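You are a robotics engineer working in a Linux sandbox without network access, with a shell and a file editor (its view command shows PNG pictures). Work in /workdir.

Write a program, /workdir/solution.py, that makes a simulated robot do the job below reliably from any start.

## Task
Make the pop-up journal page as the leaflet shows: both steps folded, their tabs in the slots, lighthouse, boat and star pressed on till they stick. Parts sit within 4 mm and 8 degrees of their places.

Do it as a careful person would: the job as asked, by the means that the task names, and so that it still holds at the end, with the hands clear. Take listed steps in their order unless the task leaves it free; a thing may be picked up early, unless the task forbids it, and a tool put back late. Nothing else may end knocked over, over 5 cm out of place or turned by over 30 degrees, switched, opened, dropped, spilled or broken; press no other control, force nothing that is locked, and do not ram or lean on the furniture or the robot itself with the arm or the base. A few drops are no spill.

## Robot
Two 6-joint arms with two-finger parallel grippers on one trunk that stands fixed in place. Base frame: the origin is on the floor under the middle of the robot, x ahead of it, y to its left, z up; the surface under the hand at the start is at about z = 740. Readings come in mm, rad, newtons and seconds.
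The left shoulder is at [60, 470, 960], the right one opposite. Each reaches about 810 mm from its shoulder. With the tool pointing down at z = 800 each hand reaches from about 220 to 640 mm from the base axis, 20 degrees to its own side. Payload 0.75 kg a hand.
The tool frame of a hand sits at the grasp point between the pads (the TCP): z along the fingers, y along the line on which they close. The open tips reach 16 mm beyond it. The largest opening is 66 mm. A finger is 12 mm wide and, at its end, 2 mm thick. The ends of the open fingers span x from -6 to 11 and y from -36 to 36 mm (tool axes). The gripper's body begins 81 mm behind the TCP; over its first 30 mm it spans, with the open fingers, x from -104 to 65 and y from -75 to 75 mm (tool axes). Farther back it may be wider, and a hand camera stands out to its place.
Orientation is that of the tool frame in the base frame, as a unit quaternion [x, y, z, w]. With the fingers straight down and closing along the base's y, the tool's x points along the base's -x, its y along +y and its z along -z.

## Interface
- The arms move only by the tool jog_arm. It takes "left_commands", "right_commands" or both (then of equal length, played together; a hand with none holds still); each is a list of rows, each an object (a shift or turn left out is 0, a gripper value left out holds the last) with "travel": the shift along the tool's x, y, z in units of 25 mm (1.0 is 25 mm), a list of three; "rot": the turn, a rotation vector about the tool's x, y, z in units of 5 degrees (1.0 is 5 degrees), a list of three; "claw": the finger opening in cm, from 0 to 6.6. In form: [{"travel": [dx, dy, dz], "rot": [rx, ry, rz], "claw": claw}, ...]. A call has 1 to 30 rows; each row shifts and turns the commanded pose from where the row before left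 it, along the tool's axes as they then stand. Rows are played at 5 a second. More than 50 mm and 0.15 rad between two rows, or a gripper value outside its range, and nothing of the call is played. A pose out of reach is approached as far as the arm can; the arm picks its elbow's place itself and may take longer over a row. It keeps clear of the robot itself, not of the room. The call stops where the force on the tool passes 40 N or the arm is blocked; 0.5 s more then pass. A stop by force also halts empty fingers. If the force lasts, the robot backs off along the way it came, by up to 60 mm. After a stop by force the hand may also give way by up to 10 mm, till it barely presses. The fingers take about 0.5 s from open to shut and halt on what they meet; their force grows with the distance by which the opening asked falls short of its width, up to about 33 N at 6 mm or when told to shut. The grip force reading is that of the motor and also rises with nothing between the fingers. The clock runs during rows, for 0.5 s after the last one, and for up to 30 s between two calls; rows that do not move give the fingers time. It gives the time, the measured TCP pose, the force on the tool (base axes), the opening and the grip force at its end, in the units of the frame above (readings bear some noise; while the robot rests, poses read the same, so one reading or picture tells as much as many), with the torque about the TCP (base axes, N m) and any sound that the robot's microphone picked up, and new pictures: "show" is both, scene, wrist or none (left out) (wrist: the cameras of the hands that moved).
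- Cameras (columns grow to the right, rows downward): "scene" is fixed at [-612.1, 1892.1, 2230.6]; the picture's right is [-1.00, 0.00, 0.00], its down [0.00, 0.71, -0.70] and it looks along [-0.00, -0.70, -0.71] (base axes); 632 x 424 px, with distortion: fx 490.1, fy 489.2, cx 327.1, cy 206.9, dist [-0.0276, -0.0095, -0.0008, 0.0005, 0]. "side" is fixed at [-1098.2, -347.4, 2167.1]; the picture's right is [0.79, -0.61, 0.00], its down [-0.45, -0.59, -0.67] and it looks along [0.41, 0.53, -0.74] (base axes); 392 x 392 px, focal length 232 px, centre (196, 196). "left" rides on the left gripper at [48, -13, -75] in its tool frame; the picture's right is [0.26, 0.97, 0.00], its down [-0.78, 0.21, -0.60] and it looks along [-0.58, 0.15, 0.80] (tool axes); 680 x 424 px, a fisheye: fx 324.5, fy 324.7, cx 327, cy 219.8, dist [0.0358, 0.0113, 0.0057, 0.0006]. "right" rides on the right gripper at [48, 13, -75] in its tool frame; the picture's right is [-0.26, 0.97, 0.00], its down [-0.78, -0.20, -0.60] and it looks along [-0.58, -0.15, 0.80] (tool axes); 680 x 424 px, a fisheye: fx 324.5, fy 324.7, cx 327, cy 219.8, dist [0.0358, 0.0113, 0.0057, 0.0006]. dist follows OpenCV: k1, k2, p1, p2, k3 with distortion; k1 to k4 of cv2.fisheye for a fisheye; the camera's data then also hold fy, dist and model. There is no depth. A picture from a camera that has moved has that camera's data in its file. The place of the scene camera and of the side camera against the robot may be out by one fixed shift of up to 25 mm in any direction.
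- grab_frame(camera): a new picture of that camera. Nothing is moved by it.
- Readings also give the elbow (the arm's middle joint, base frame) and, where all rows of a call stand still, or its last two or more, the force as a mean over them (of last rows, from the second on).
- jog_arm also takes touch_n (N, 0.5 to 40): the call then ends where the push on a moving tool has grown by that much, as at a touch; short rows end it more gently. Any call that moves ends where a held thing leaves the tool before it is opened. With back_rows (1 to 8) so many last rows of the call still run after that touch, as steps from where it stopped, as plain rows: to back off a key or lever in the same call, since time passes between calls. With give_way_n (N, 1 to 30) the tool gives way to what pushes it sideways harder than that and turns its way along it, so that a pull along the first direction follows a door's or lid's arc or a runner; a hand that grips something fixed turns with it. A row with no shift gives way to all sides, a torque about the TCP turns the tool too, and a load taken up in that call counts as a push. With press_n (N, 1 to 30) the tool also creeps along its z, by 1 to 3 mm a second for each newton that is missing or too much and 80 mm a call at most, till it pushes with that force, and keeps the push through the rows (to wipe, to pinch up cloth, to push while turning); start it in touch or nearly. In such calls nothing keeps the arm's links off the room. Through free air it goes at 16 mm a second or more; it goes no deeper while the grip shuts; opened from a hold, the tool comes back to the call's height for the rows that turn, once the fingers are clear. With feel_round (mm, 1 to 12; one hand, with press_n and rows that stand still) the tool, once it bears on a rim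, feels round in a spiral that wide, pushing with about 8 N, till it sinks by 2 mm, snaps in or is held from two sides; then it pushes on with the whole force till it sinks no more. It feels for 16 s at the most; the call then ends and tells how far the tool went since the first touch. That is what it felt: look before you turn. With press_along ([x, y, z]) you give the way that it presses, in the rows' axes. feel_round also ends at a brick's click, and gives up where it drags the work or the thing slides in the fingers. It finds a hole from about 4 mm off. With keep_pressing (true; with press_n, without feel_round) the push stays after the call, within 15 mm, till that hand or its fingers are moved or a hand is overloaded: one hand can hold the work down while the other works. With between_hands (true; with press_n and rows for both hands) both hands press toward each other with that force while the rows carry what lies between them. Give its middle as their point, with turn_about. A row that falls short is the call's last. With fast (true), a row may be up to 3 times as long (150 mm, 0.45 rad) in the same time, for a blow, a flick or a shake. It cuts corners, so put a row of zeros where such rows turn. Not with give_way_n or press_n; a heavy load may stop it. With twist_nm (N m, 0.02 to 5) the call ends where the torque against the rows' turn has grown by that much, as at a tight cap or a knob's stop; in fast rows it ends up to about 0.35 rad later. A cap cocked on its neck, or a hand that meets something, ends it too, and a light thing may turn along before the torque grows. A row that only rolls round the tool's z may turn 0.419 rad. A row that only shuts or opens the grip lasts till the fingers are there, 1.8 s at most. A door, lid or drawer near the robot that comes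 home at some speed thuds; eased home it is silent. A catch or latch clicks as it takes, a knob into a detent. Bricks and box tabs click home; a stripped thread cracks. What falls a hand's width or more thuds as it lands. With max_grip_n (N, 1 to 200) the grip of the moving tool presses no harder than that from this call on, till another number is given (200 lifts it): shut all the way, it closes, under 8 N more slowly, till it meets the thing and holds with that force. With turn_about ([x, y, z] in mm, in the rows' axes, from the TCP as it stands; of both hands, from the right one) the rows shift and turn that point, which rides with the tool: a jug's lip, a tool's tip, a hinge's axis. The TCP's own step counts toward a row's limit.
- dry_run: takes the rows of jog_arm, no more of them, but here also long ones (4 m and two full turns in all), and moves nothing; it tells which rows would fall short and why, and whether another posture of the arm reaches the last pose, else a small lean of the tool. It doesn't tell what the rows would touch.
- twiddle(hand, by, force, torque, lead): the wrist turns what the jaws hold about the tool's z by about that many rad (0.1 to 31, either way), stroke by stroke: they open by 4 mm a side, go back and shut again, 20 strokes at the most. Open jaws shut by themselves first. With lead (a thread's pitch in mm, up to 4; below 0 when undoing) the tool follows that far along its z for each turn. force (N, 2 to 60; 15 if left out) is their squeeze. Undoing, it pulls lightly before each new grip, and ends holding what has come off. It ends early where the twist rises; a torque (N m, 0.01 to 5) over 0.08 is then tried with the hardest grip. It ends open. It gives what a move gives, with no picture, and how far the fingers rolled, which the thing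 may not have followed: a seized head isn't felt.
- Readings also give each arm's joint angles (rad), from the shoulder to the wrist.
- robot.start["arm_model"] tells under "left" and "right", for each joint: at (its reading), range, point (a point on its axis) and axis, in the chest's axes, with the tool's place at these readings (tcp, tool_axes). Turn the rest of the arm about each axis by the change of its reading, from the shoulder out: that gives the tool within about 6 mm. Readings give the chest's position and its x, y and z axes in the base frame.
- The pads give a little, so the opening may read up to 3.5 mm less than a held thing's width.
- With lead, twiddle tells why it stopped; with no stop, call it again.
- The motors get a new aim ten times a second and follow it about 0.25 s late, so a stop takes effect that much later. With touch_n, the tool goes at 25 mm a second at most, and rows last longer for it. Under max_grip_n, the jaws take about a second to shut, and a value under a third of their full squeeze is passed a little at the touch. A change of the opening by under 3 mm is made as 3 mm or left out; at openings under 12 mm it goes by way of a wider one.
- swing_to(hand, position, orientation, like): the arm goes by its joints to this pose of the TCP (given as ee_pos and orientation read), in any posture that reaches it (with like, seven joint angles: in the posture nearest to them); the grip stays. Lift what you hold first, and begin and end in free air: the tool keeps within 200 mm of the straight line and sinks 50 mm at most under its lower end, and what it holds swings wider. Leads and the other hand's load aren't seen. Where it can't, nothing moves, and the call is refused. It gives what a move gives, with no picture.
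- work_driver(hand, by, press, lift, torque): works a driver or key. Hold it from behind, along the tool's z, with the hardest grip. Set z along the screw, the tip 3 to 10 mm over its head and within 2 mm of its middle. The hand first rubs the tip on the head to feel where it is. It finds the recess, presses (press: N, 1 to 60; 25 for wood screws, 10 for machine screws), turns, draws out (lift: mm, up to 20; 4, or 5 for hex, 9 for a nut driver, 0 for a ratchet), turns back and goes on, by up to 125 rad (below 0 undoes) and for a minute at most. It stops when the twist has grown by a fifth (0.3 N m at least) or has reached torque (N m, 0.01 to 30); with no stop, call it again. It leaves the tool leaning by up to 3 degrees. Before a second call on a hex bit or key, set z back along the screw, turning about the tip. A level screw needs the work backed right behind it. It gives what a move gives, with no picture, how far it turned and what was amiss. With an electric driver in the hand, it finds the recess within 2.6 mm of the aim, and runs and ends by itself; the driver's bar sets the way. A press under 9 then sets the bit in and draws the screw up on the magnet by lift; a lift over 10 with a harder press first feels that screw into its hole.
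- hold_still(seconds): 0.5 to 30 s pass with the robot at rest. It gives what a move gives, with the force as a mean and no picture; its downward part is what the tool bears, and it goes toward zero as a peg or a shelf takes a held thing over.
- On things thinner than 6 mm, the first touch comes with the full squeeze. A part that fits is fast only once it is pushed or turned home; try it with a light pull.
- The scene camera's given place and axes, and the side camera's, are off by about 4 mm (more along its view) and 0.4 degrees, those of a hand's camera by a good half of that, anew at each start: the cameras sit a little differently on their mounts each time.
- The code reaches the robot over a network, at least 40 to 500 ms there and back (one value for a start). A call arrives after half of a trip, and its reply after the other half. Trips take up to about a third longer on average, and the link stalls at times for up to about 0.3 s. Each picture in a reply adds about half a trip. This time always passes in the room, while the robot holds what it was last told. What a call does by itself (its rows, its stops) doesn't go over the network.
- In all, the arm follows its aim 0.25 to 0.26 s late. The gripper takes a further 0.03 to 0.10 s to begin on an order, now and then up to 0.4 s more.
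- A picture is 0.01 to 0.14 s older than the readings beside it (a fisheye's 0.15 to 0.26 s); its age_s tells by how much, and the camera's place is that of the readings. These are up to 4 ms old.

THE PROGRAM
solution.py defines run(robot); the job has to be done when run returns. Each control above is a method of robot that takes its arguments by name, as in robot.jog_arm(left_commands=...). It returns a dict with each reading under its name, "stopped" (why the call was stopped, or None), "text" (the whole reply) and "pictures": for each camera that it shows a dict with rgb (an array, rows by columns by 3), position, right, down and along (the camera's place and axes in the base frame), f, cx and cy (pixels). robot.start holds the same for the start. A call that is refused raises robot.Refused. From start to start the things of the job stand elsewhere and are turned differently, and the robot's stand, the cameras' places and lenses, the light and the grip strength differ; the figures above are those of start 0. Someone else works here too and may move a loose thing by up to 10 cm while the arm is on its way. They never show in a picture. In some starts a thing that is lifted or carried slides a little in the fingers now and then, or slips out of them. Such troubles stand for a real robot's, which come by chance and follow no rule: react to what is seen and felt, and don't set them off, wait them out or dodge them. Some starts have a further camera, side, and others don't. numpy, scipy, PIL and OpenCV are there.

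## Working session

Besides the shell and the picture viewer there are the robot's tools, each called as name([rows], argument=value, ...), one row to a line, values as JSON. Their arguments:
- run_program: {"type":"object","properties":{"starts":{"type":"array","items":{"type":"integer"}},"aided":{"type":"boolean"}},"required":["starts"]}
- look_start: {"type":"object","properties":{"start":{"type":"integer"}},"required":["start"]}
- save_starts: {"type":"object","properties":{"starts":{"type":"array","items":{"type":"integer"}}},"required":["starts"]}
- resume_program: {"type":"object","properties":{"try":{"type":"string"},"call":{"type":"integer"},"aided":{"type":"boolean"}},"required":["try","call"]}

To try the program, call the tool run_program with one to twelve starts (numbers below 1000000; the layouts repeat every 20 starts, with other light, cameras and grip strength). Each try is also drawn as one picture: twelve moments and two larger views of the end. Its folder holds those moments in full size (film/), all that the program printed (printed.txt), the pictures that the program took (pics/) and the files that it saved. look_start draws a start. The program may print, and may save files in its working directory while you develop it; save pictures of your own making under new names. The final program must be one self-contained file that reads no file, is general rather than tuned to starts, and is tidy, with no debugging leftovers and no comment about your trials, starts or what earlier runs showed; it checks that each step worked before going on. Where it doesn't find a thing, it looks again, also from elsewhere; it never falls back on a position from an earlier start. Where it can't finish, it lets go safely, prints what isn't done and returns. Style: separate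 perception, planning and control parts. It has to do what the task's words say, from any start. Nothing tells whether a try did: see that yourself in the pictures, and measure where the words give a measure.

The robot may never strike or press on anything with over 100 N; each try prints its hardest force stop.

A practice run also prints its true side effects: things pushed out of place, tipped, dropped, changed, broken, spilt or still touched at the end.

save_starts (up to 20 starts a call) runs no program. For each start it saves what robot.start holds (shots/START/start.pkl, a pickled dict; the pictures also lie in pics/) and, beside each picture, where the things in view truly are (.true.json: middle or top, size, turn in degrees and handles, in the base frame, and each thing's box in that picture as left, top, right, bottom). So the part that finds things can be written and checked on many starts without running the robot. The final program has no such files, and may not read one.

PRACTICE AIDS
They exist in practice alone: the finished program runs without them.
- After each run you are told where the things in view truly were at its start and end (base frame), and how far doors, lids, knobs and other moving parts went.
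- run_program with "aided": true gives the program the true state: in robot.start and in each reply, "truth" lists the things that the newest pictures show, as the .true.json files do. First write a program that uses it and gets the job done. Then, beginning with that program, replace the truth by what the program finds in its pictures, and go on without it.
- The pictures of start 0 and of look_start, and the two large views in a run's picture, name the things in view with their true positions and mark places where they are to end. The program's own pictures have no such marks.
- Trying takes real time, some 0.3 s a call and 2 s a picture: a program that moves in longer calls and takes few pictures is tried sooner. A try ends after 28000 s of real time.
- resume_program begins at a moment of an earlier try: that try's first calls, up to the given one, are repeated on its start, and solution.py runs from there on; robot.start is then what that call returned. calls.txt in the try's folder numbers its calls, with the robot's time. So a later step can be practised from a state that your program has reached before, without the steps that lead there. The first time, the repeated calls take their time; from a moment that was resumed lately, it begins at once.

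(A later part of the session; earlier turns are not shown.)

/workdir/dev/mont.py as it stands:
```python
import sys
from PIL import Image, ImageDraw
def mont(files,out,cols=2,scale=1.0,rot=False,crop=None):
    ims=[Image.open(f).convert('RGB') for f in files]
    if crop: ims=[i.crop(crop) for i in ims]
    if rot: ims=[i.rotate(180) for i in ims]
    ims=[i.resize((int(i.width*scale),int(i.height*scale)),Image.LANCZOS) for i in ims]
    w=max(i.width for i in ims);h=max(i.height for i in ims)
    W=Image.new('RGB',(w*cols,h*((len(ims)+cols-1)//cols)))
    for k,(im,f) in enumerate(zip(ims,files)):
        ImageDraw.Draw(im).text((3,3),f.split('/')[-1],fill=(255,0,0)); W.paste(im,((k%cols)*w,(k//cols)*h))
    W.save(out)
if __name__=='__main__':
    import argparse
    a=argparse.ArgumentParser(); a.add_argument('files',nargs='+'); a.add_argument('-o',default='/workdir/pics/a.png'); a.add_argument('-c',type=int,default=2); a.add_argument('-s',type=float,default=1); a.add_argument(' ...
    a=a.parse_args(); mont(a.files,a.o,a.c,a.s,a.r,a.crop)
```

run_program(starts=[2])

```text
start 2: the program ran to its end; ended at 58 s after 42 calls; force stops 0; side effects: none; picture: runs/003_start2/film.png
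truly, at the start (base frame, mm): gummed lighthouse cutout middle [402.0, 250.0, 796.0], turned -90.0 degrees; gummed boat cutout middle [400.0, -190.0, 783.0], turned -90.0 degrees; gummed paper star middle [500.0, 250.0, 779.0], turned -90.0 degrees; pop-up page middle [352.0, 30.0, 750.0], turned -90.0 degrees; pop-up page low step back middle [441.0, -22.0, 750.0], turned to 0.1 degrees (shut 90.0, open 0.0); pop-up page low step top middle [486.0, -22.0, 750.0], turned to 0.0 degrees (shut 90.0, open 0.0); pop-up project board middle [430.0, 30.0, 759.0], turned -90.0 degrees; pop-up page low step face middle [531.0, -22.0, 750.0], turned to 0.0 degrees (shut 90.0, open 0.0); pop-up page tall step back middle [448.0, 88.0, 750.0], turned to 0.1 degrees (shut 90.0, open 0.0); pop-up page tall step top middle [493.0, 88.0, 750.0], turned to 0.0 degrees (shut 90.0, open 0.0); pop-up page tall step face middle [538.0, 88.0, 750.0], turned to 0.0 degrees (shut 90.0, open 0.0); pop-up leaflet middle [705.0, 30.0, 873.0], turned -90.0 degrees
truly, at the end (base frame, mm): gummed lighthouse cutout middle [402.0, 250.0, 796.0], turned -90.0 degrees; gummed boat cutout middle [400.0, -190.0, 783.0], turned -90.0 degrees; gummed paper star middle [500.0, 250.0, 779.0], turned -90.0 degrees; pop-up page tall step back middle [448.0, 88.0, 750.0], turned to 0.1 degrees (shut 90.0, open 0.0); pop-up page tall step top middle [493.0, 88.0, 750.0], turned to 0.0 degrees (shut 90.0, open 0.0); pop-up page tall step face middle [538.0, 88.0, 750.0], turned to 0.0 degrees (shut 90.0, open 0.0); pop-up project board middle [430.0, 30.0, 759.0], turned -90.0 degrees; pop-up page middle [352.0, 30.0, 750.0], turned -90.0 degrees; pop-up page low step back middle [441.0, -22.0,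 750.0], turned to 0.1 degrees (shut 90.0, open 0.0); cotton cloth middle [598.0, 569.0, 759.0], its own corners [[670.0, 681.0, 755.0], [573.0, 645.0, 741.0], [464.0, 637.0, 741.0], [644.0, 463.0, 741.0]], 31% lying open; pop-up page low step top middle [486.0, -22.0, 750.0], turned to 0.0 degrees (shut 90.0, open 0.0); pop-up page low step face middle [531.0, -22.0, 750.0], turned to 0.0 degrees (shut 90.0, open 0.0); pop-up leaflet middle [705.0, 30.0, 873.0], turned -90.0 degrees
truly, parts that move: pop-up page low step back turns from 90 (shut) to 0 (open) degrees: 0.1 at the start, 0.1 to 0.1 on the way, 0.1 at the end; pop-up page low step top turns from 90 (shut) to 0 (open) degrees: 0 at the start, 0 to 0 on the way, 0 at the end; pop-up page low step face turns from 90 (shut) to 0 (open) degrees: 0 at the start, 0 to 0 on the way, 0 at the end; pop-up page tall step back turns from 90 (shut) to 0 (open) degrees: 0.1 at the start, 0.1 to 0.1 on the way, 0.1 at the end; pop-up page tall step top turns from 90 (shut) to 0 (open) degrees: 0 at the start, 0 to 0 on the way, 0 at the end; pop-up page tall step face turns from 90 (shut) to 0 (open) degrees: 0 at the start, 0 to 0 on the way, 0 at the end
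  -0.2  0.5] F [-3.8 -1.3  1.5] w 66.0 t 18.2 None
right cmd [440. -90. 790.] err [ -1.3   4.  -10.5] rot [-0.2  0.2  0.2] F [ 3.9  2.8 -2. ] w 66.0 t 19.9 None
right cmd [ 540. -100.  780.] err [-4.2  6.6 -0.5] rot [-0.1 -0.8  0.5] F [-5.1 -1.9  1.4] w 66.0 t 21.9 None
right cmd [ 450. -150.  950.] err [-3.2 -0.5 -1. ] rot [ 0.1 -0.5  0.3] F [-3.7 -3.7 -1.5] w 66.0 t 26.5 None
right cmd [ 300. -350.  950.] err [ 2.   4.5 -3.3] rot [ 0.3 -0.7  0.3] F [1.9 2.1 0.3] w 66.0 t 29.2 None
left cmd [650.1 180.6 955.7] err [ 0.9  3.7 -4.4] rot [-0.2  0.6  0.6] F [-4.5  2.3 -0.3] w 66.0 t 33.4 None
left cmd [650.1  80.6 955.7] err [  1.  103.3  -4.3] rot [-0.2  0.6  0.6] F [-4.4  2.1 -1.6] w 66.0 t 34.6 None
RESYNC t: 34.6
left_ee_pos: [651.1, 183.9, 951.4]
left_orientation: [0.12, 0.967, 0.03, 0.221]
left_contact_force: [-4.4, 2.1, -1.6]
left_torque: [-0.03, -0.03, 0.02]
left_grip_width: 66.0
left_grip_force: 0.1
left_joint angles: [0.518, 1.035, 0.0, 0.305, -0.225, 1.412, 0.262]
left_elbow: [309.8, 327.0, 10
left cmd [614.1  80.6 884.5] err [21.6 65.5 46.7] rot [ 0.2  0.4 -0.4] F [-1.7  2.   0.8] w 66.0 t 36.3 None
RESYNC t: 36.3
left_ee_pos: [635.7, 146.1, 931.2]
left_orientation: [0.129, 0.966, 0.032, 0.222]
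left_contact_force: [-1.7, 2.0, 0.8]
left_torque: [-0.05, -0.03, -0.1]
left_grip_width: 66.0
left_grip_force: 0.0
left_joint angles: [0.586, 1.098, 0.0, 0.248, -0.251, 1.421, 0.311]
left_elbow: [305.0, 307.0, 1
left cmd [614.1 180.6 884.5] err [  0.4  -1.3 -13.4] rot [ 0.5  0.9 -0.2] F [ 6.7 -3.6 -0.4] w 66.0 t 37.9 None
left cmd [587.1 130.6 831.1] err [ 0.7  2.5 -1.5] rot [0.2 0.1 0.2] F [-4.4  3.2  1.2] w 66.0 t 39.7 None
left cmd [430. 250. 950.] err [ 1.  -1.4 -7.2] rot [-0.1 -0.6  0. ] F [ 3.6 -2.9 -0.4] w 66.0 t 42.7 None
left cmd [350. 250. 830.] err [ 4.8 -1.4  1.1] rot [-0.9 -1.   0.9] F [ 0.5 -0.5  1.5] w 66.0 t 44.6 None
left cmd [430. 250. 950.] err [-3.5  4.5 -2.7] rot [-0.1 -0.9  0.2] F [-3.   2.  -0.7] w 66.0 t 46.9 None
left cmd [480. 250. 880.] err [-4.   0.4 -3.1] rot [-0.1 -0.3  0. ] F [-4.2  1.  -0.2] w 66.0 t 48.4 None
left cmd [500. 250. 815.] err [-2.4  2.1 -3.6] rot [-0.1 -0.2  0. ] F [-5.1  1.2 -0.2] w 66.0 t 49.7 None
left cmd [500. 330. 900.] err [-3.4 -1.9 -3.7] rot [-0.4 -0.3  0. ] F [-3.4  0.2  0.6] w 66.0 t 54.2 None
left cmd [500. 310. 810.] err [ 4.3 -0.4  4.2] rot [-0.7 -1.1  0.2] F [ 0.9 -0.3  0.7] w 66.0 t 55.7 None
left cmd [400. 310. 810.] err [ 5.6 -1.5 -4.2] rot [-0.6 -0.1  0.6] F [ 2.6 -0.9 -2.3] w 66.0 t 57.6 None
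```

```bash
cd /workdir/runs/003_start2/pics; ls *.png | tr '\n' ' '; F=($(ls *_right.png | tail -n +2)); G=($(ls *_left.png | tail -n +2)); python3 /workdir/dev/mont.py ${G[0]} ${G[3]} ${F[0]} ${F[3]} ${F[2]} ${G[4]} --crop 180 40 500 340 -s 2 -c 3 -o /workdir/pics/a.png;  python3 /workdir/dev/mont.py ${F[5]} ${F[7]} ${G[5]} ${G[6]} ${G[7]} ${G[8]} -r -o /workdir/pics/b.png
```

```text
000_left.png 000_right.png 000_scene.png 000_side.png 003_right.png 006_right.png 008_right.png 010_right.png 013_right.png 017_right.png 019_right.png 021_right.png 027_left.png 029_left.png 031_left.png 033_left.png 036_left.png 039_left.png 044_left.png 049_left.png 051_left.png 
```

View /workdir/pics/a.png

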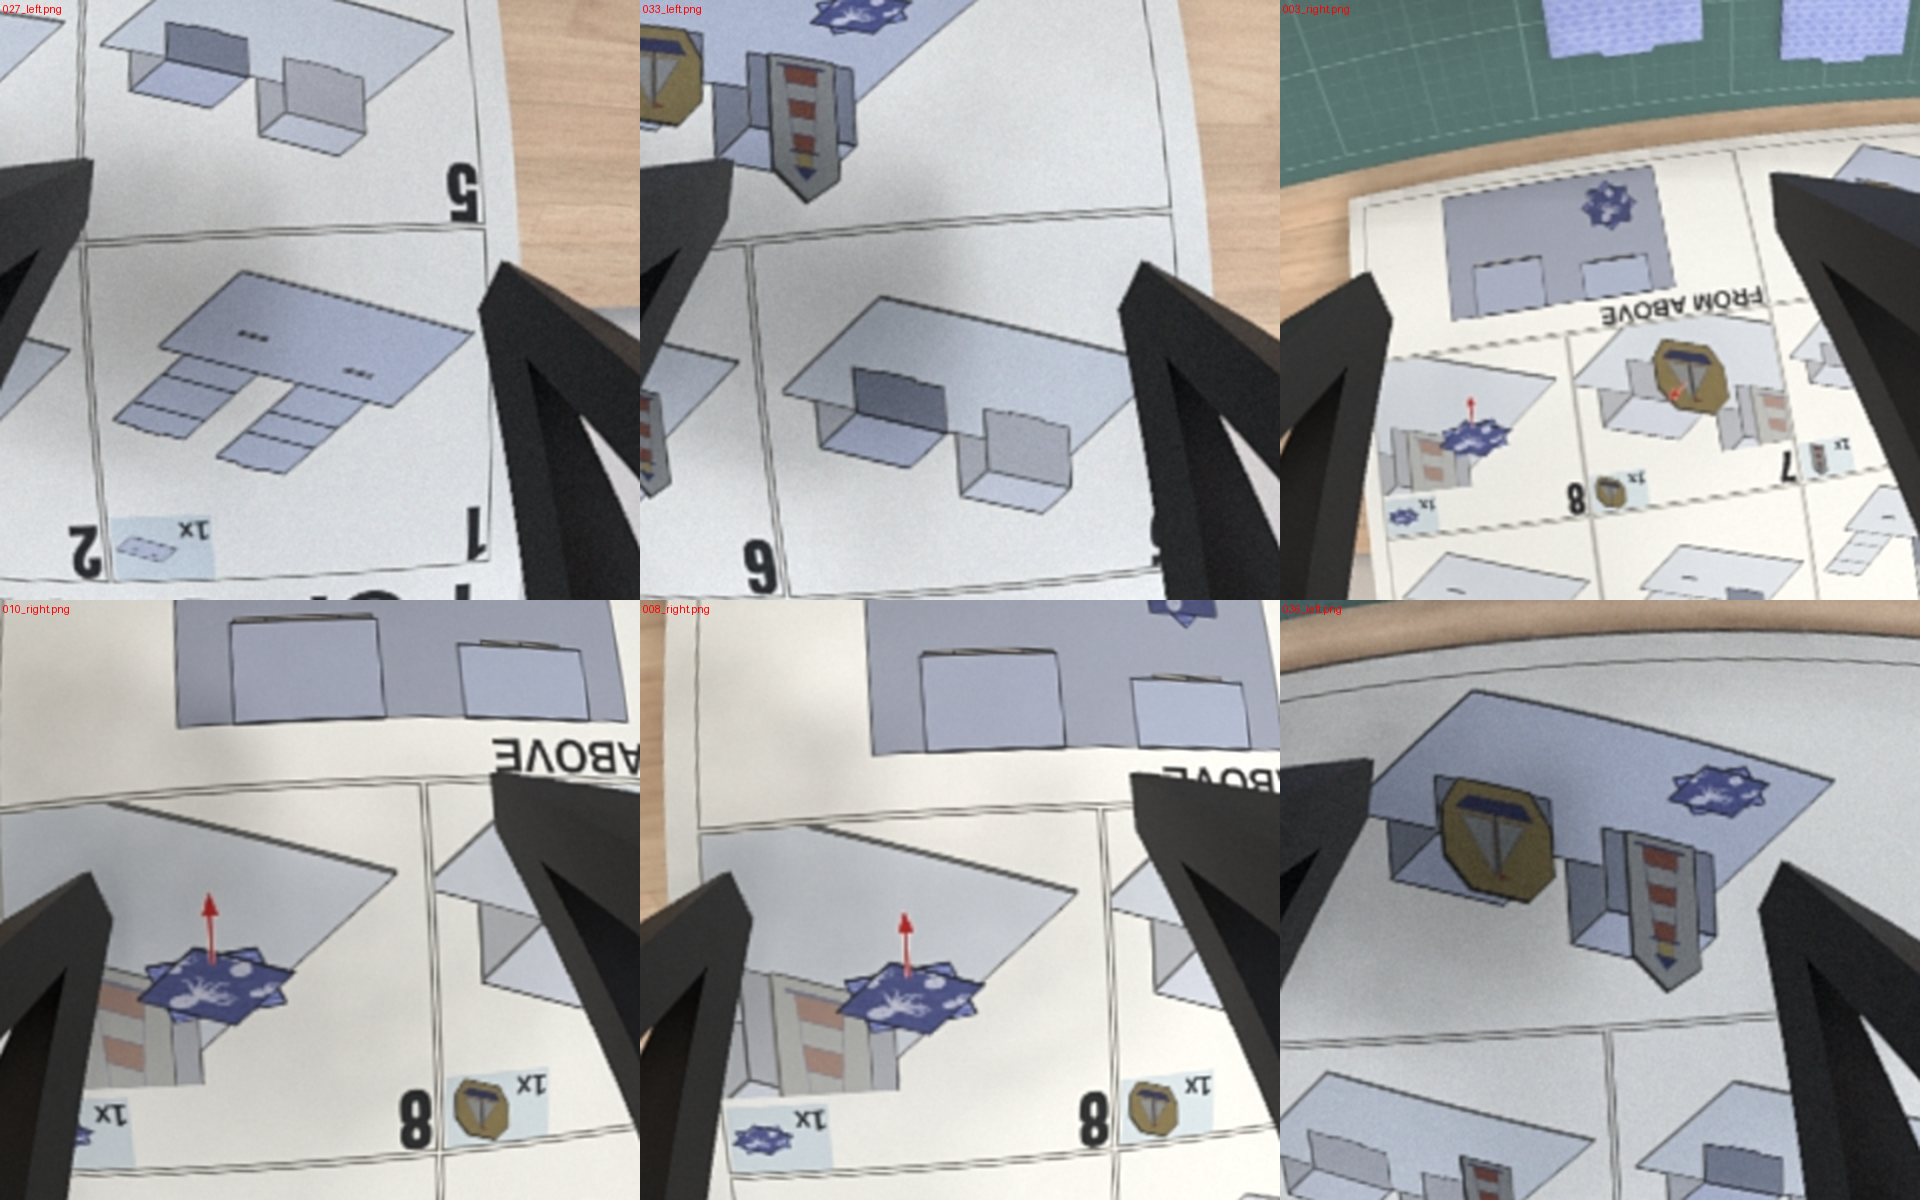

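View /workdir/pics/b.png

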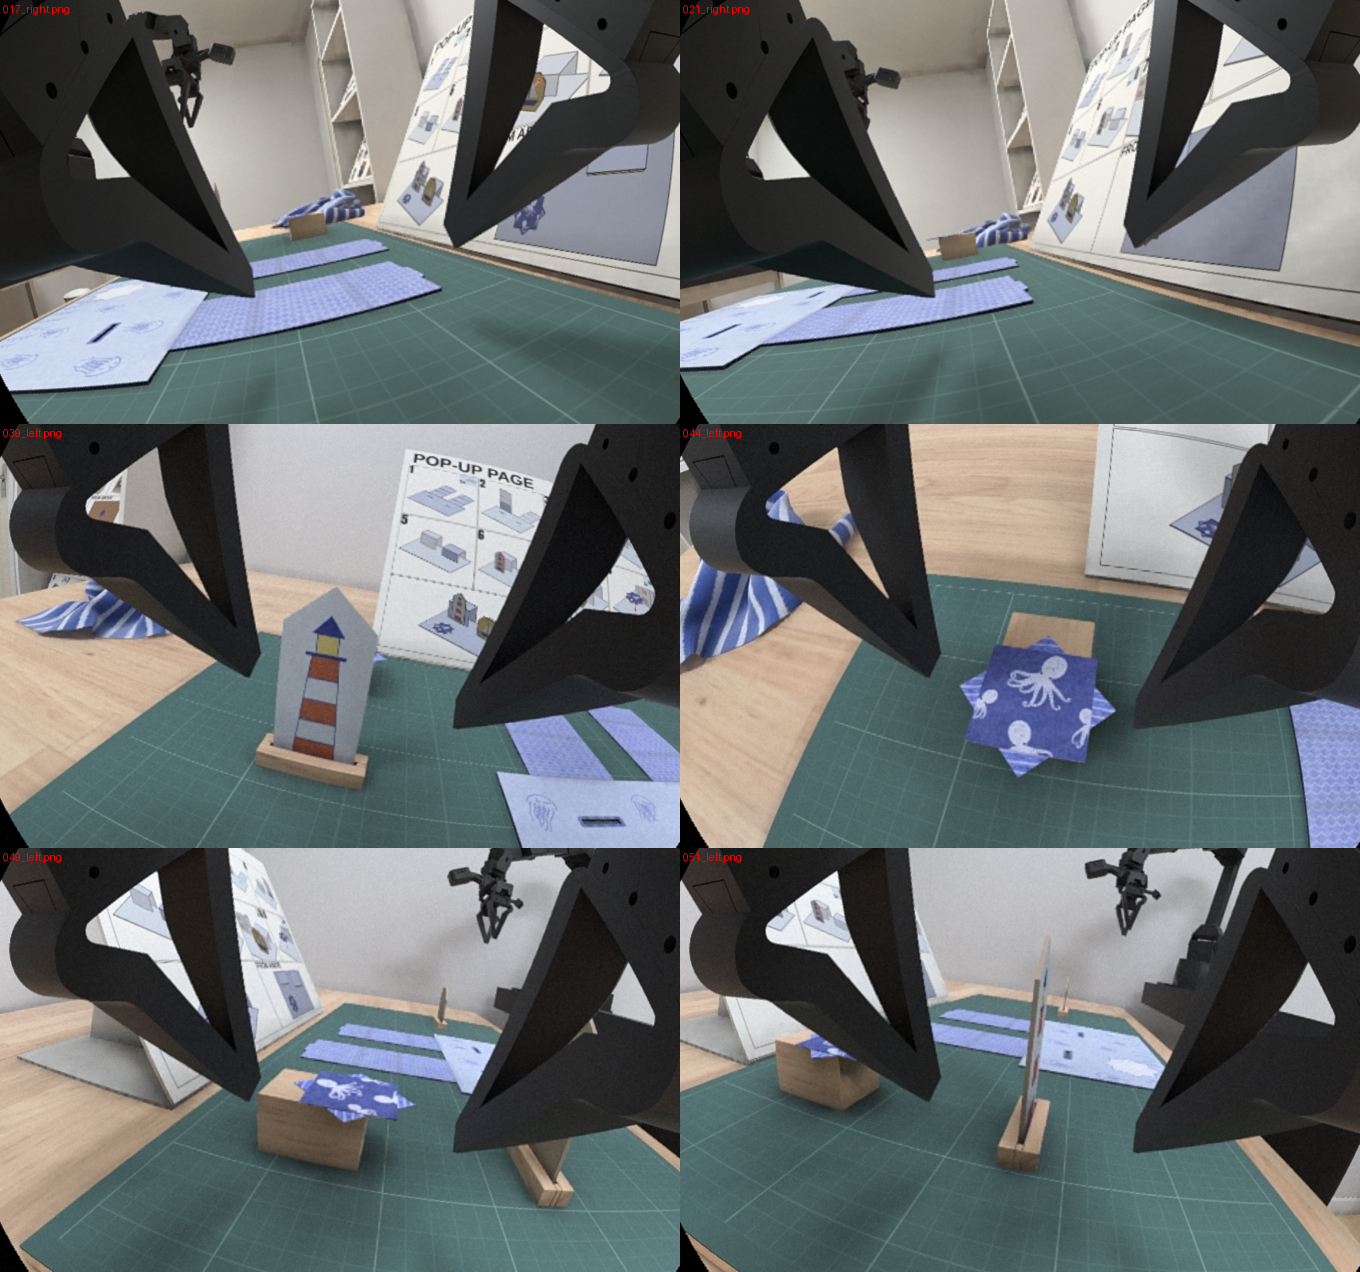

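```bash
cd /workdir; python3 -c "
from PIL import Image
a=Image.open('runs/003_start2/pics/017_right.png').rotate(180).crop((300,220,480,330)).resize((900,550),Image.BICUBIC)
b=Image.open('runs/003_start2/pics/019_right.png').rotate(180).crop((150,240,420,405)).resize((900,550),Image.BICUBIC)
c=Image.open('runs/002_start2/pics/028_right.png').rotate(180).crop((180,270,300,343)).resize((900,550),Image.BICUBIC)
d=Image.open('runs/003_start2/pics/021_right.png').rotate(180).crop((230,220,410,330)).resize((900,550),Image.BICUBIC)
W=Image.new('RGB',(1800,1100))
for k,i in enumerate([a,b,c,d]): W.paste(i,((k%2)*900,(k//2)*550))
W.save('pics/a.png')"
```

```text
(no output)
```

View /workdir/pics/a.png

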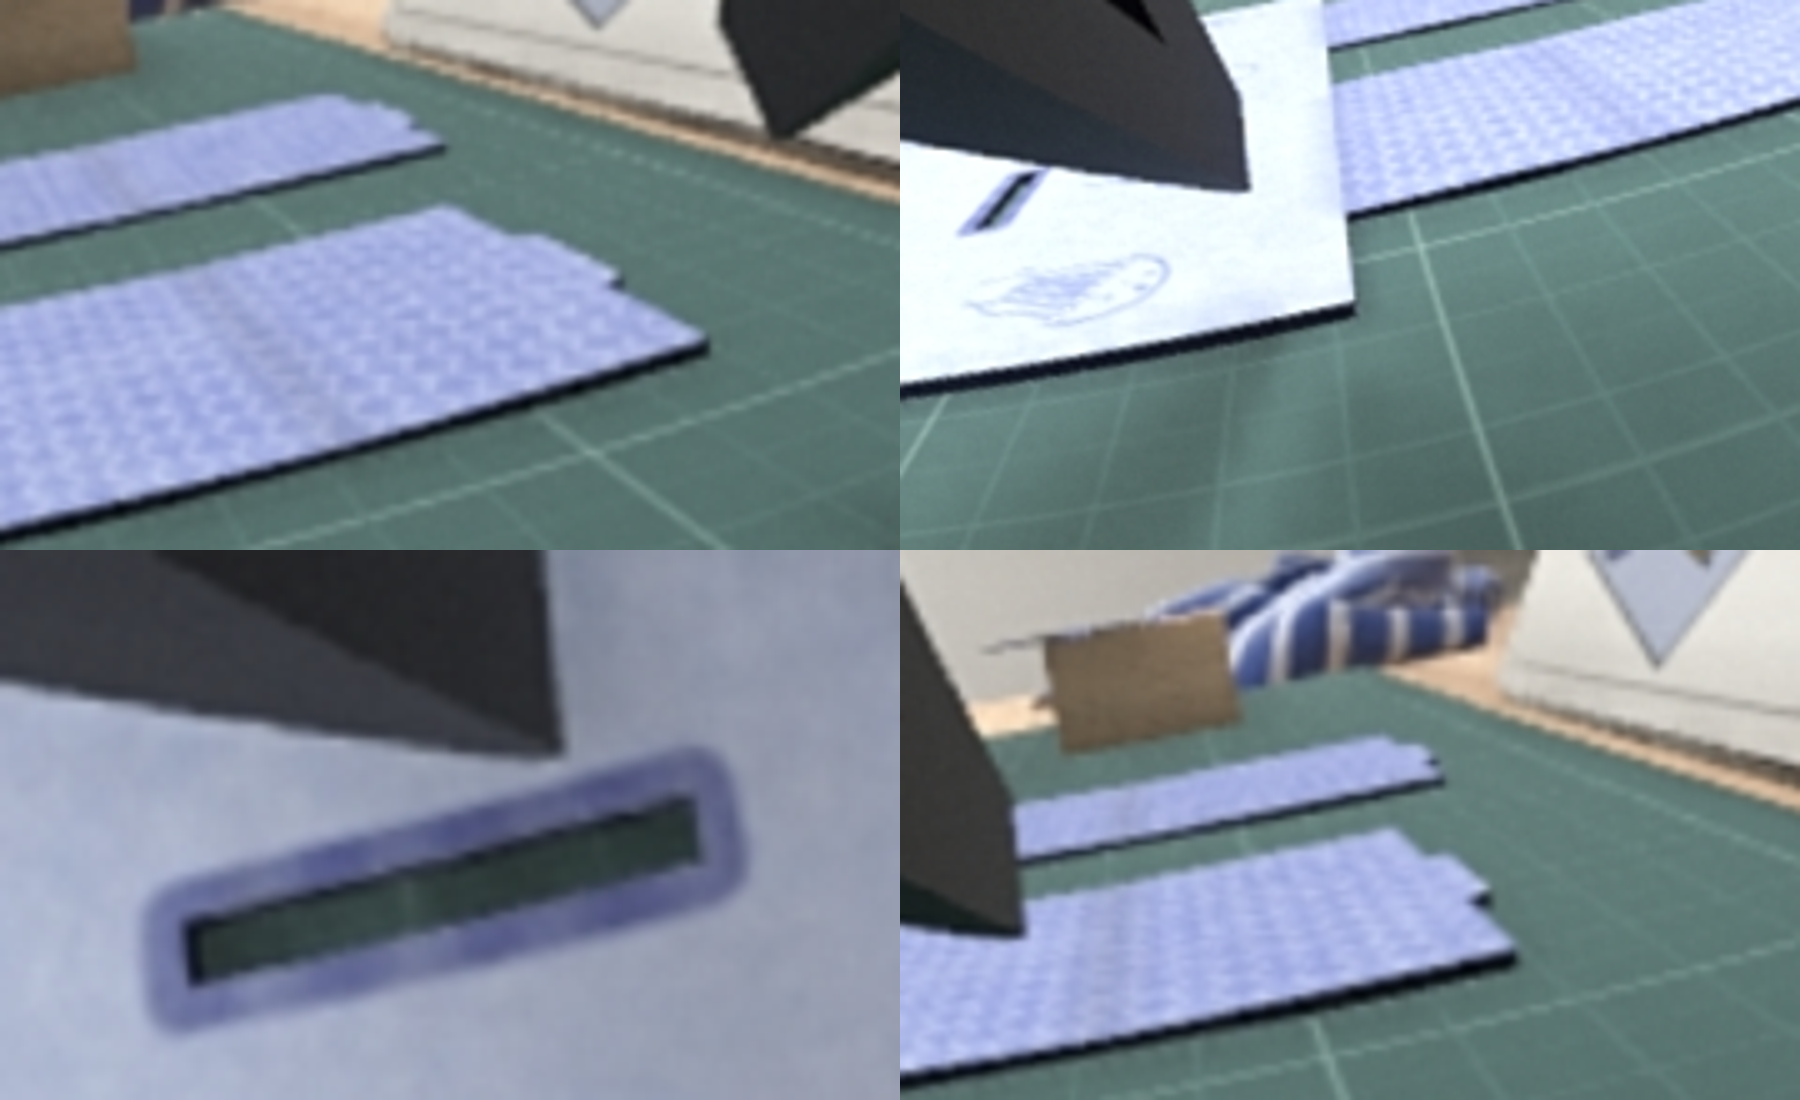

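```bash
cd /workdir/dev; cat > geo.py <<'EOF'
import numpy as np, cv2, json, pickle
from scipy.spatial.transform import Rotation as Rot
from scipy.optimize import least_squares
np.set_printoptions(precision=2, suppress=True, linewidth=200)
class Cam:
    def __init__(s,d,rgb=None):
        s.p=np.array(d['position'],float); R=np.c_[d['right'],d['down'],d['along']]; u,_,v=np.linalg.svd(R); s.R=u@v
        s.f=np.array([d['f'],d.get('fy',d['f'])]); s.c=np.array([d['cx'],d['cy']]); s.k=np.array(d['dist']); s.rgb=d['rgb'] if rgb is None else rgb
    def moved(s,x):
        import copy; c=copy.copy(s); c.p=s.p+x[:3]; c.R=Rot.from_rotvec(x[3:6]).as_matrix()@s.R; return c
    def proj(s,P):
        q=(np.asarray(P,float)-s.p)@s.R; r=np.hypot(q[...,0],q[...,1])+1e-9; t=np.arctan2(r,q[...,2]); t2=t*t
        td=t*(1+t2*(s.k[0]+t2*(s.k[1]+t2*(s.k[2]+t2*s.k[3]))))
        return q[...,:2]*(td/r)[...,None]*s.f+s.c
    def ray(s,uv):
        m=(np.asarray(uv,float)-s.c)/s.f; td=np.hypot(m[...,0],m[...,1])+1e-9; t=td.copy()
        for _ in range(8):
            t2=t*t; t=td/(1+t2*(s.k[0]+t2*(s.k[1]+t2*(s.k[2]+t2*s.k[3]))))
        d=np.concatenate([m*(np.sin(t)/td)[...,None],np.cos(t)[...,None]],-1); return d@s.R.T
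    def hit(s,uv,z,axis=2):
        d=s.ray(uv); return s.p+d*((z-s.p[axis])/d[...,axis])[...,None]
    def top(s,x0,x1,y0,y1,z,res):
        X,Y=np.meshgrid(np.arange(x1,x0,-res),np.arange(y1,y0,-res),indexing='ij')
        uv=s.proj(np.stack([X,Y,np.full_like(X,z)],-1)).astype(np.float32)
        return cv2.remap(s.rgb,uv[...,0],uv[...,1],cv2.INTER_CUBIC)
def load(f,origin=(0,0,0)):
    f=f[:-4] if f.endswith('.png') else f
    c=Cam(json.load(open(f+'.json')),cv2.imread(f+'.png')[...,::-1].copy()); c.p-=origin; return c
def save(f,im): cv2.imwrite(f,np.ascontiguousarray(im[...,::-1]))
EOF
cat > m1.py <<'EOF'
from geo import *
O=(352,30,0)
ims=[]
for f in ['018_right','021_right','038_left','041_left']:
    c=load('../runs/002_start2/pics/'+f,O); ims.append(c.top(-100,260,-200,200,751,0.5))
save('../pics/a.png',np.vstack([np.hstack(ims[:2]),np.hstack(ims[2:])]))
EOF
python3 m1.py
```

```text
(no output)
```

View /workdir/pics/a.png

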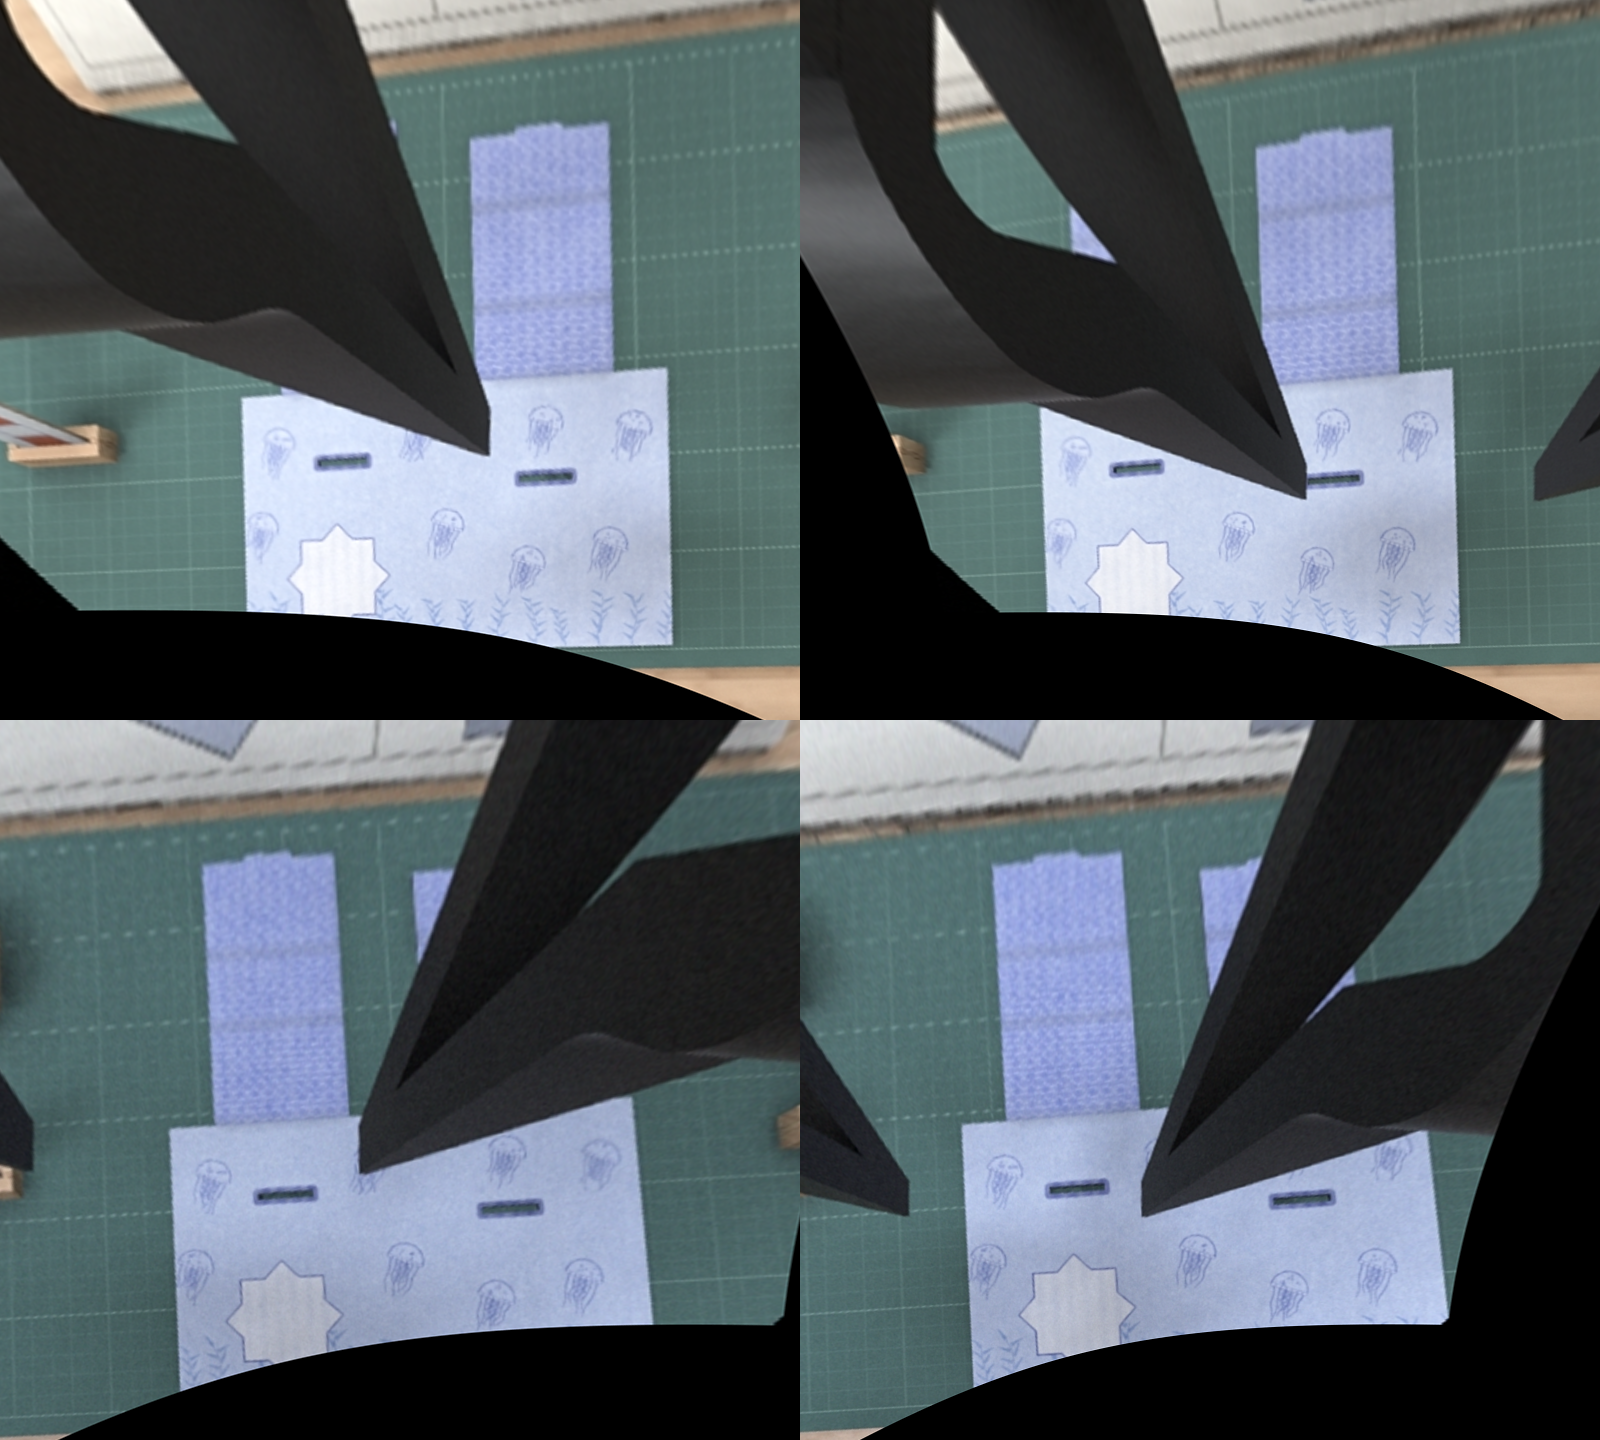

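```bash
cd /workdir/dev; cat > fit0.py <<'EOF'
from geo import *
from scipy.ndimage import map_coordinates, gaussian_filter1d
def classes(rgb):
    L=np.log(cv2.GaussianBlur(rgb.astype(np.float32),(0,0),1.0)+4)
    g=L[...,1]-0.5*(L[...,0]+L[...,2]); 
    mat=(g>0.10)&(L[...,1]>np.log(45))&(L[...,2]>L[...,0])
    lv=np.median(L[...,2][mat])
    card=(g<0.08)&(L[...,2]>lv+0.25)&(L[...,2]-L[...,0]>-0.08)
    wood=(L[...,0]-L[...,2]>0.2)&(L[...,0]>lv)
    return mat,card,wood
def seg(a,b,kind,step=4):
    a=np.array(a,float);b=np.array(b,float);n=max(1,int(np.linalg.norm(b-a)/step))
    return [(a+(b-a)*(i+.5)/n,(b-a)/np.linalg.norm(b-a),kind) for i in range(n)]
def model(g):
    # bright side on the left when walking a->b seen from above
    S=[]
    def poly(P,z,kind,step=4):
        for a,b in zip(P[:-1],P[1:]): S.extend(seg((*a,z),(*b,z),kind,step))
    yt,yl,wt,wl=58,-52,g['wt']/2,g['wl']/2
    poly([(70,yt+wt),(70,115),(-70,115),(-70,-115),(70,-115),(70,yl-wl)],0,0)
    poly([(70,yl+wl),(70,yt-wt)],0,0)
    for y,w,e,tw,te in((yt,wt,g['et'],g['twt']/2,g['tet']),(yl,wl,g['el'],g['twl']/2,g['tel'])):
        poly([(70,y-w),(e,y-w),(e,y-tw)],g['zs'],0); poly([(e,y+tw),(e,y+w),(70,y+w)],g['zs'],0); poly([(te,y-tw+1),(te,y+tw-1)],g['zs'],0)
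    for y,x,l in((yt,g['sxt'],g['slt']/2),(yl,g['sxl'],g['sll']/2)):
        w=g['sw']/2
        poly([(x-w,y-l+1),(x-w,y+l-1)],0,2,2); poly([(x+w,y+l-1),(x+w,y-l+1)],0,2,2)
        poly([(x-w+1,y+l),(x+w-1,y+l)],0,2,1); poly([(x+w-1,y-l),(x-w+1,y-l)],0,2,1)
    poly([(-82,-330),(-82,330),(238,330),(238,-330),(-82,-330)],g['zm'],1,10)
    return np.array([s[0] for s in S]),np.array([s[1] for s in S]),np.array([s[2] for s in S])
def samp(im,uv): return map_coordinates(im,[uv[...,1],uv[...,0]],order=1,mode='nearest')
def measure(c,P,T,K,rng,cl,lum):
    uv=c.proj(P); t=c.proj(P+T*0.1)-uv; t/=np.linalg.norm(t,axis=1)[:,None]
    n=np.c_[t[:,1],-t[:,0]]   # toward the bright side
    H,W=lum.shape
    s=np.arange(-rng-5,rng+5.01,0.5); pts=uv[:,None]+s[None,:,None]*n[:,None]
    prof=samp(lum,pts); gr=gaussian_filter1d(prof,1.5,axis=1,order=1)
    mat,card,wood=[samp(x.astype(np.float32),pts)>0.5 for x in cl]
    sh=lambda a,k: np.roll(a,-k,axis=1)
    ok=np.where((K==0)[:,None],sh(card,5)&(sh(mat,-6)|sh(mat,-10)),np.where((K==1)[:,None],sh(wood,6)&sh(mat,-6),sh(card,10)&(rng<5)))
    ok&=(np.abs(s)<=rng)[None]&(pts[...,0]>3)&(pts[...,0]<W-4)&(pts[...,1]>3)&(pts[...,1]<H-4)
    ok&=(gr>=sh(gr,1))&(gr>=sh(gr,-1))&(gr>2)
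    sc=np.where(ok,gr*np.exp(-0.5*(s/rng)**2),0); j=sc.argmax(1); i=np.arange(len(P)); good=(sc[i,j]>0)&(((P-c.p)@c.R[:,2])>5)
    a,b,d=gr[i,j-1],gr[i,j],gr[i,np.minimum(j+1,len(s)-1)]
    off=s[j]+0.5*np.clip(0.5*(a-d)/np.minimum(a-2*b+d,-1e-6),-.5,.5)
    return good,uv+off[:,None]*n,n
def fit(c0,g,x=None,rngs=(45,35,25,15,8,4,3,2)):
    P,T,K=model(g); cl=classes(c0.rgb); lum=c0.rgb.astype(np.float32).mean(2); x=np.zeros(6) if x is None else x
    for rng in rngs:
        good,m,n=measure(c0.moved(x),P,T,K,rng,cl,lum)
        f=lambda x: np.r_[((c0.moved(x).proj(P[good])-m[good])*n[good]).sum(1),x[:3]/15*max(rng/4,.5),x[3:]/.08*max(rng/4,.5)]
        r=least_squares(f,x,loss='cauchy',f_scale=max(0.4,rng/6),x_scale=[1,1,1,.005,.005,.005]); x=r.x
    return x,good,m,n,np.median(np.abs(r.fun))
G=dict(wt=66,wl=74,et=210,el=196,twt=24,twl=26,tet=212.5,tel=198.5,zs=0,sxt=32,sxl=18,slt=26,sll=28,sw=3.5,zm=-2)
EOF
cat > m2.py <<'EOF'
from fit0 import *
import glob
O=(352,30,750.8)
fs=['../runs/002_start2/pics/'+f for f in '000_right 018_right 021_right 023_right 025_right 028_right 038_left 041_left 014_right 016_right'.split()]+['../runs/003_start2/pics/'+f for f in '017_right 019_right 021_right'.split()]
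cams=[load(f,O) for f in fs]; g=dict(G); xs=[None]*len(cams)
keys=list(g)
for it in range(3):
    M=[]
    for k,c in enumerate(cams):
        x,good,m,n,e=fit(c,g,xs[k],(45,35,25,15,8,4,3) if it==0 else (4,3)); xs[k]=x; M.append((good,m,n))
        if it==2: print(fs[k][-24:],x[:3],np.degrees(x[3:]),good.sum(),round(e,2))
    P0=model(g)[0]; J=[]
    for q in keys:
        h=dict(g); h[q]+=1e-4; 
        P1=model(h)[0]
        if len(P1)!=len(P0): h[q]-=2e-4; J.append((P0-model(h)[0])/1e-4)
        else: J.append((P1-P0)/1e-4)
    J=np.array(J)
    def f(v):
        P=P0+np.tensordot(v[:len(keys)],J,1); out=[]
        for k,c in enumerate(cams):
            good,m,n=M[k]; out.append(((c.moved(v[len(keys)+6*k:][:6]).proj(P[good])-m[good])*n[good]).sum(1))
        return np.concatenate(out+[v[:len(keys)]*.1])
    r=least_squares(f,np.r_[np.zeros(len(keys)),np.concatenate(xs)],loss='cauchy',f_scale=0.6,x_scale='jac')
    for i,q in enumerate(keys): g[q]+=r.x[i]+1e-3
    xs=list(r.x[len(keys):].reshape(-1,6)); print({k:round(float(v),2) for k,v in g.items()})
pickle.dump((fs,xs,g),open('m2.pkl','wb'))
ims=[cams[k].moved(xs[k]).top(-100,260,-200,200,0,0.5) for k in (1,7)]
save('../pics/a.png',np.hstack(ims))
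EOF
sed -i 's/^G=dict.*/G=dict(wt=66.1,wl=74.1,et=210.1,el=196.1,twt=24.3,twl=26.3,tet=212.5,tel=198.5,zs=0,sxt=32,sxl=18,slt=26.3,sll=28.3,sw=3.5,zm=-2)/' fit0.py; time python3 m2.py
```

```text
{'wt': 68.13, 'wl': 72.2, 'et': 210.29, 'el': 196.2, 'twt': 24.23, 'twl': 26.48, 'tet': 213.35, 'tel': 199.11, 'zs': -0.16, 'sxt': 32.03, 'sxl': 18.09, 'slt': 27.86, 'sll': 28.29, 'sw': 3.74, 'zm': -2.56}
{'wt': 68.15, 'wl': 72.17, 'et': 210.3, 'el': 196.23, 'twt': 24.23, 'twl': 26.48, 'tet': 213.35, 'tel': 199.1, 'zs': -0.16, 'sxt': 32.07, 'sxl': 18.08, 'slt': 27.8, 'sll': 28.09, 'sw': 3.76, 'zm': -2.57}
02_start2/pics/000_right [-7.92  1.56  5.19] [ 4.85  0.54 -0.37] 324 0.11
02_start2/pics/018_right [-5.84  3.27  5.35] [ 4.7   0.3  -1.21] 294 0.08
02_start2/pics/021_right [-6.22  2.72  6.11] [ 4.54  0.42 -1.76] 250 0.1
02_start2/pics/023_right [-5.82  0.5   5.04] [ 4.7  -0.15 -1.54] 157 0.08
02_start2/pics/025_right [-3.66 -0.84  6.05] [ 5.03 -0.49 -1.02] 118 0.08
02_start2/pics/028_right [-4.34  3.11  5.57] [ 4.58  0.04 -1.88] 150 0.09
002_start2/pics/038_left [-1.07 -1.9  -3.77] [ 1.75 -2.78 -2.9 ] 292 0.13
002_start2/pics/041_left [-1.08 -2.74 -3.1 ] [ 1.54 -2.54 -3.46] 253 0.11
02_start2/pics/014_right [-10.71  -0.08   3.67] [4.04 1.76 0.13] 232 0.1
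02_start2/pics/016_right [-9.52  0.2   6.61] [4.29 1.56 1.06] 244 0.1
03_start2/pics/017_right [-0.48 -8.49  1.87] [ 0.97 -1.26 -4.93] 238 0.13
03_start2/pics/019_right [ 1.39 -8.63  1.23] [ 0.16 -1.22 -4.78] 194 0.14
03_start2/pics/021_right [ -0.62 -10.14   2.56] [ 1.1  -1.15 -5.23] 247 0.18
{'wt': 68.15, 'wl': 72.17, 'et': 210.3, 'el': 196.23, 'twt': 24.23, 'twl': 26.48, 'tet': 213.35, 'tel': 199.1, 'zs': -0.16, 'sxt': 32.06, 'sxl': 18.07, 'slt': 27.8, 'sll': 28.08, 'sw': 3.76, 'zm': -2.57}
real	0m4.837s
user	0m6.751s
sys	0m0.206s
```

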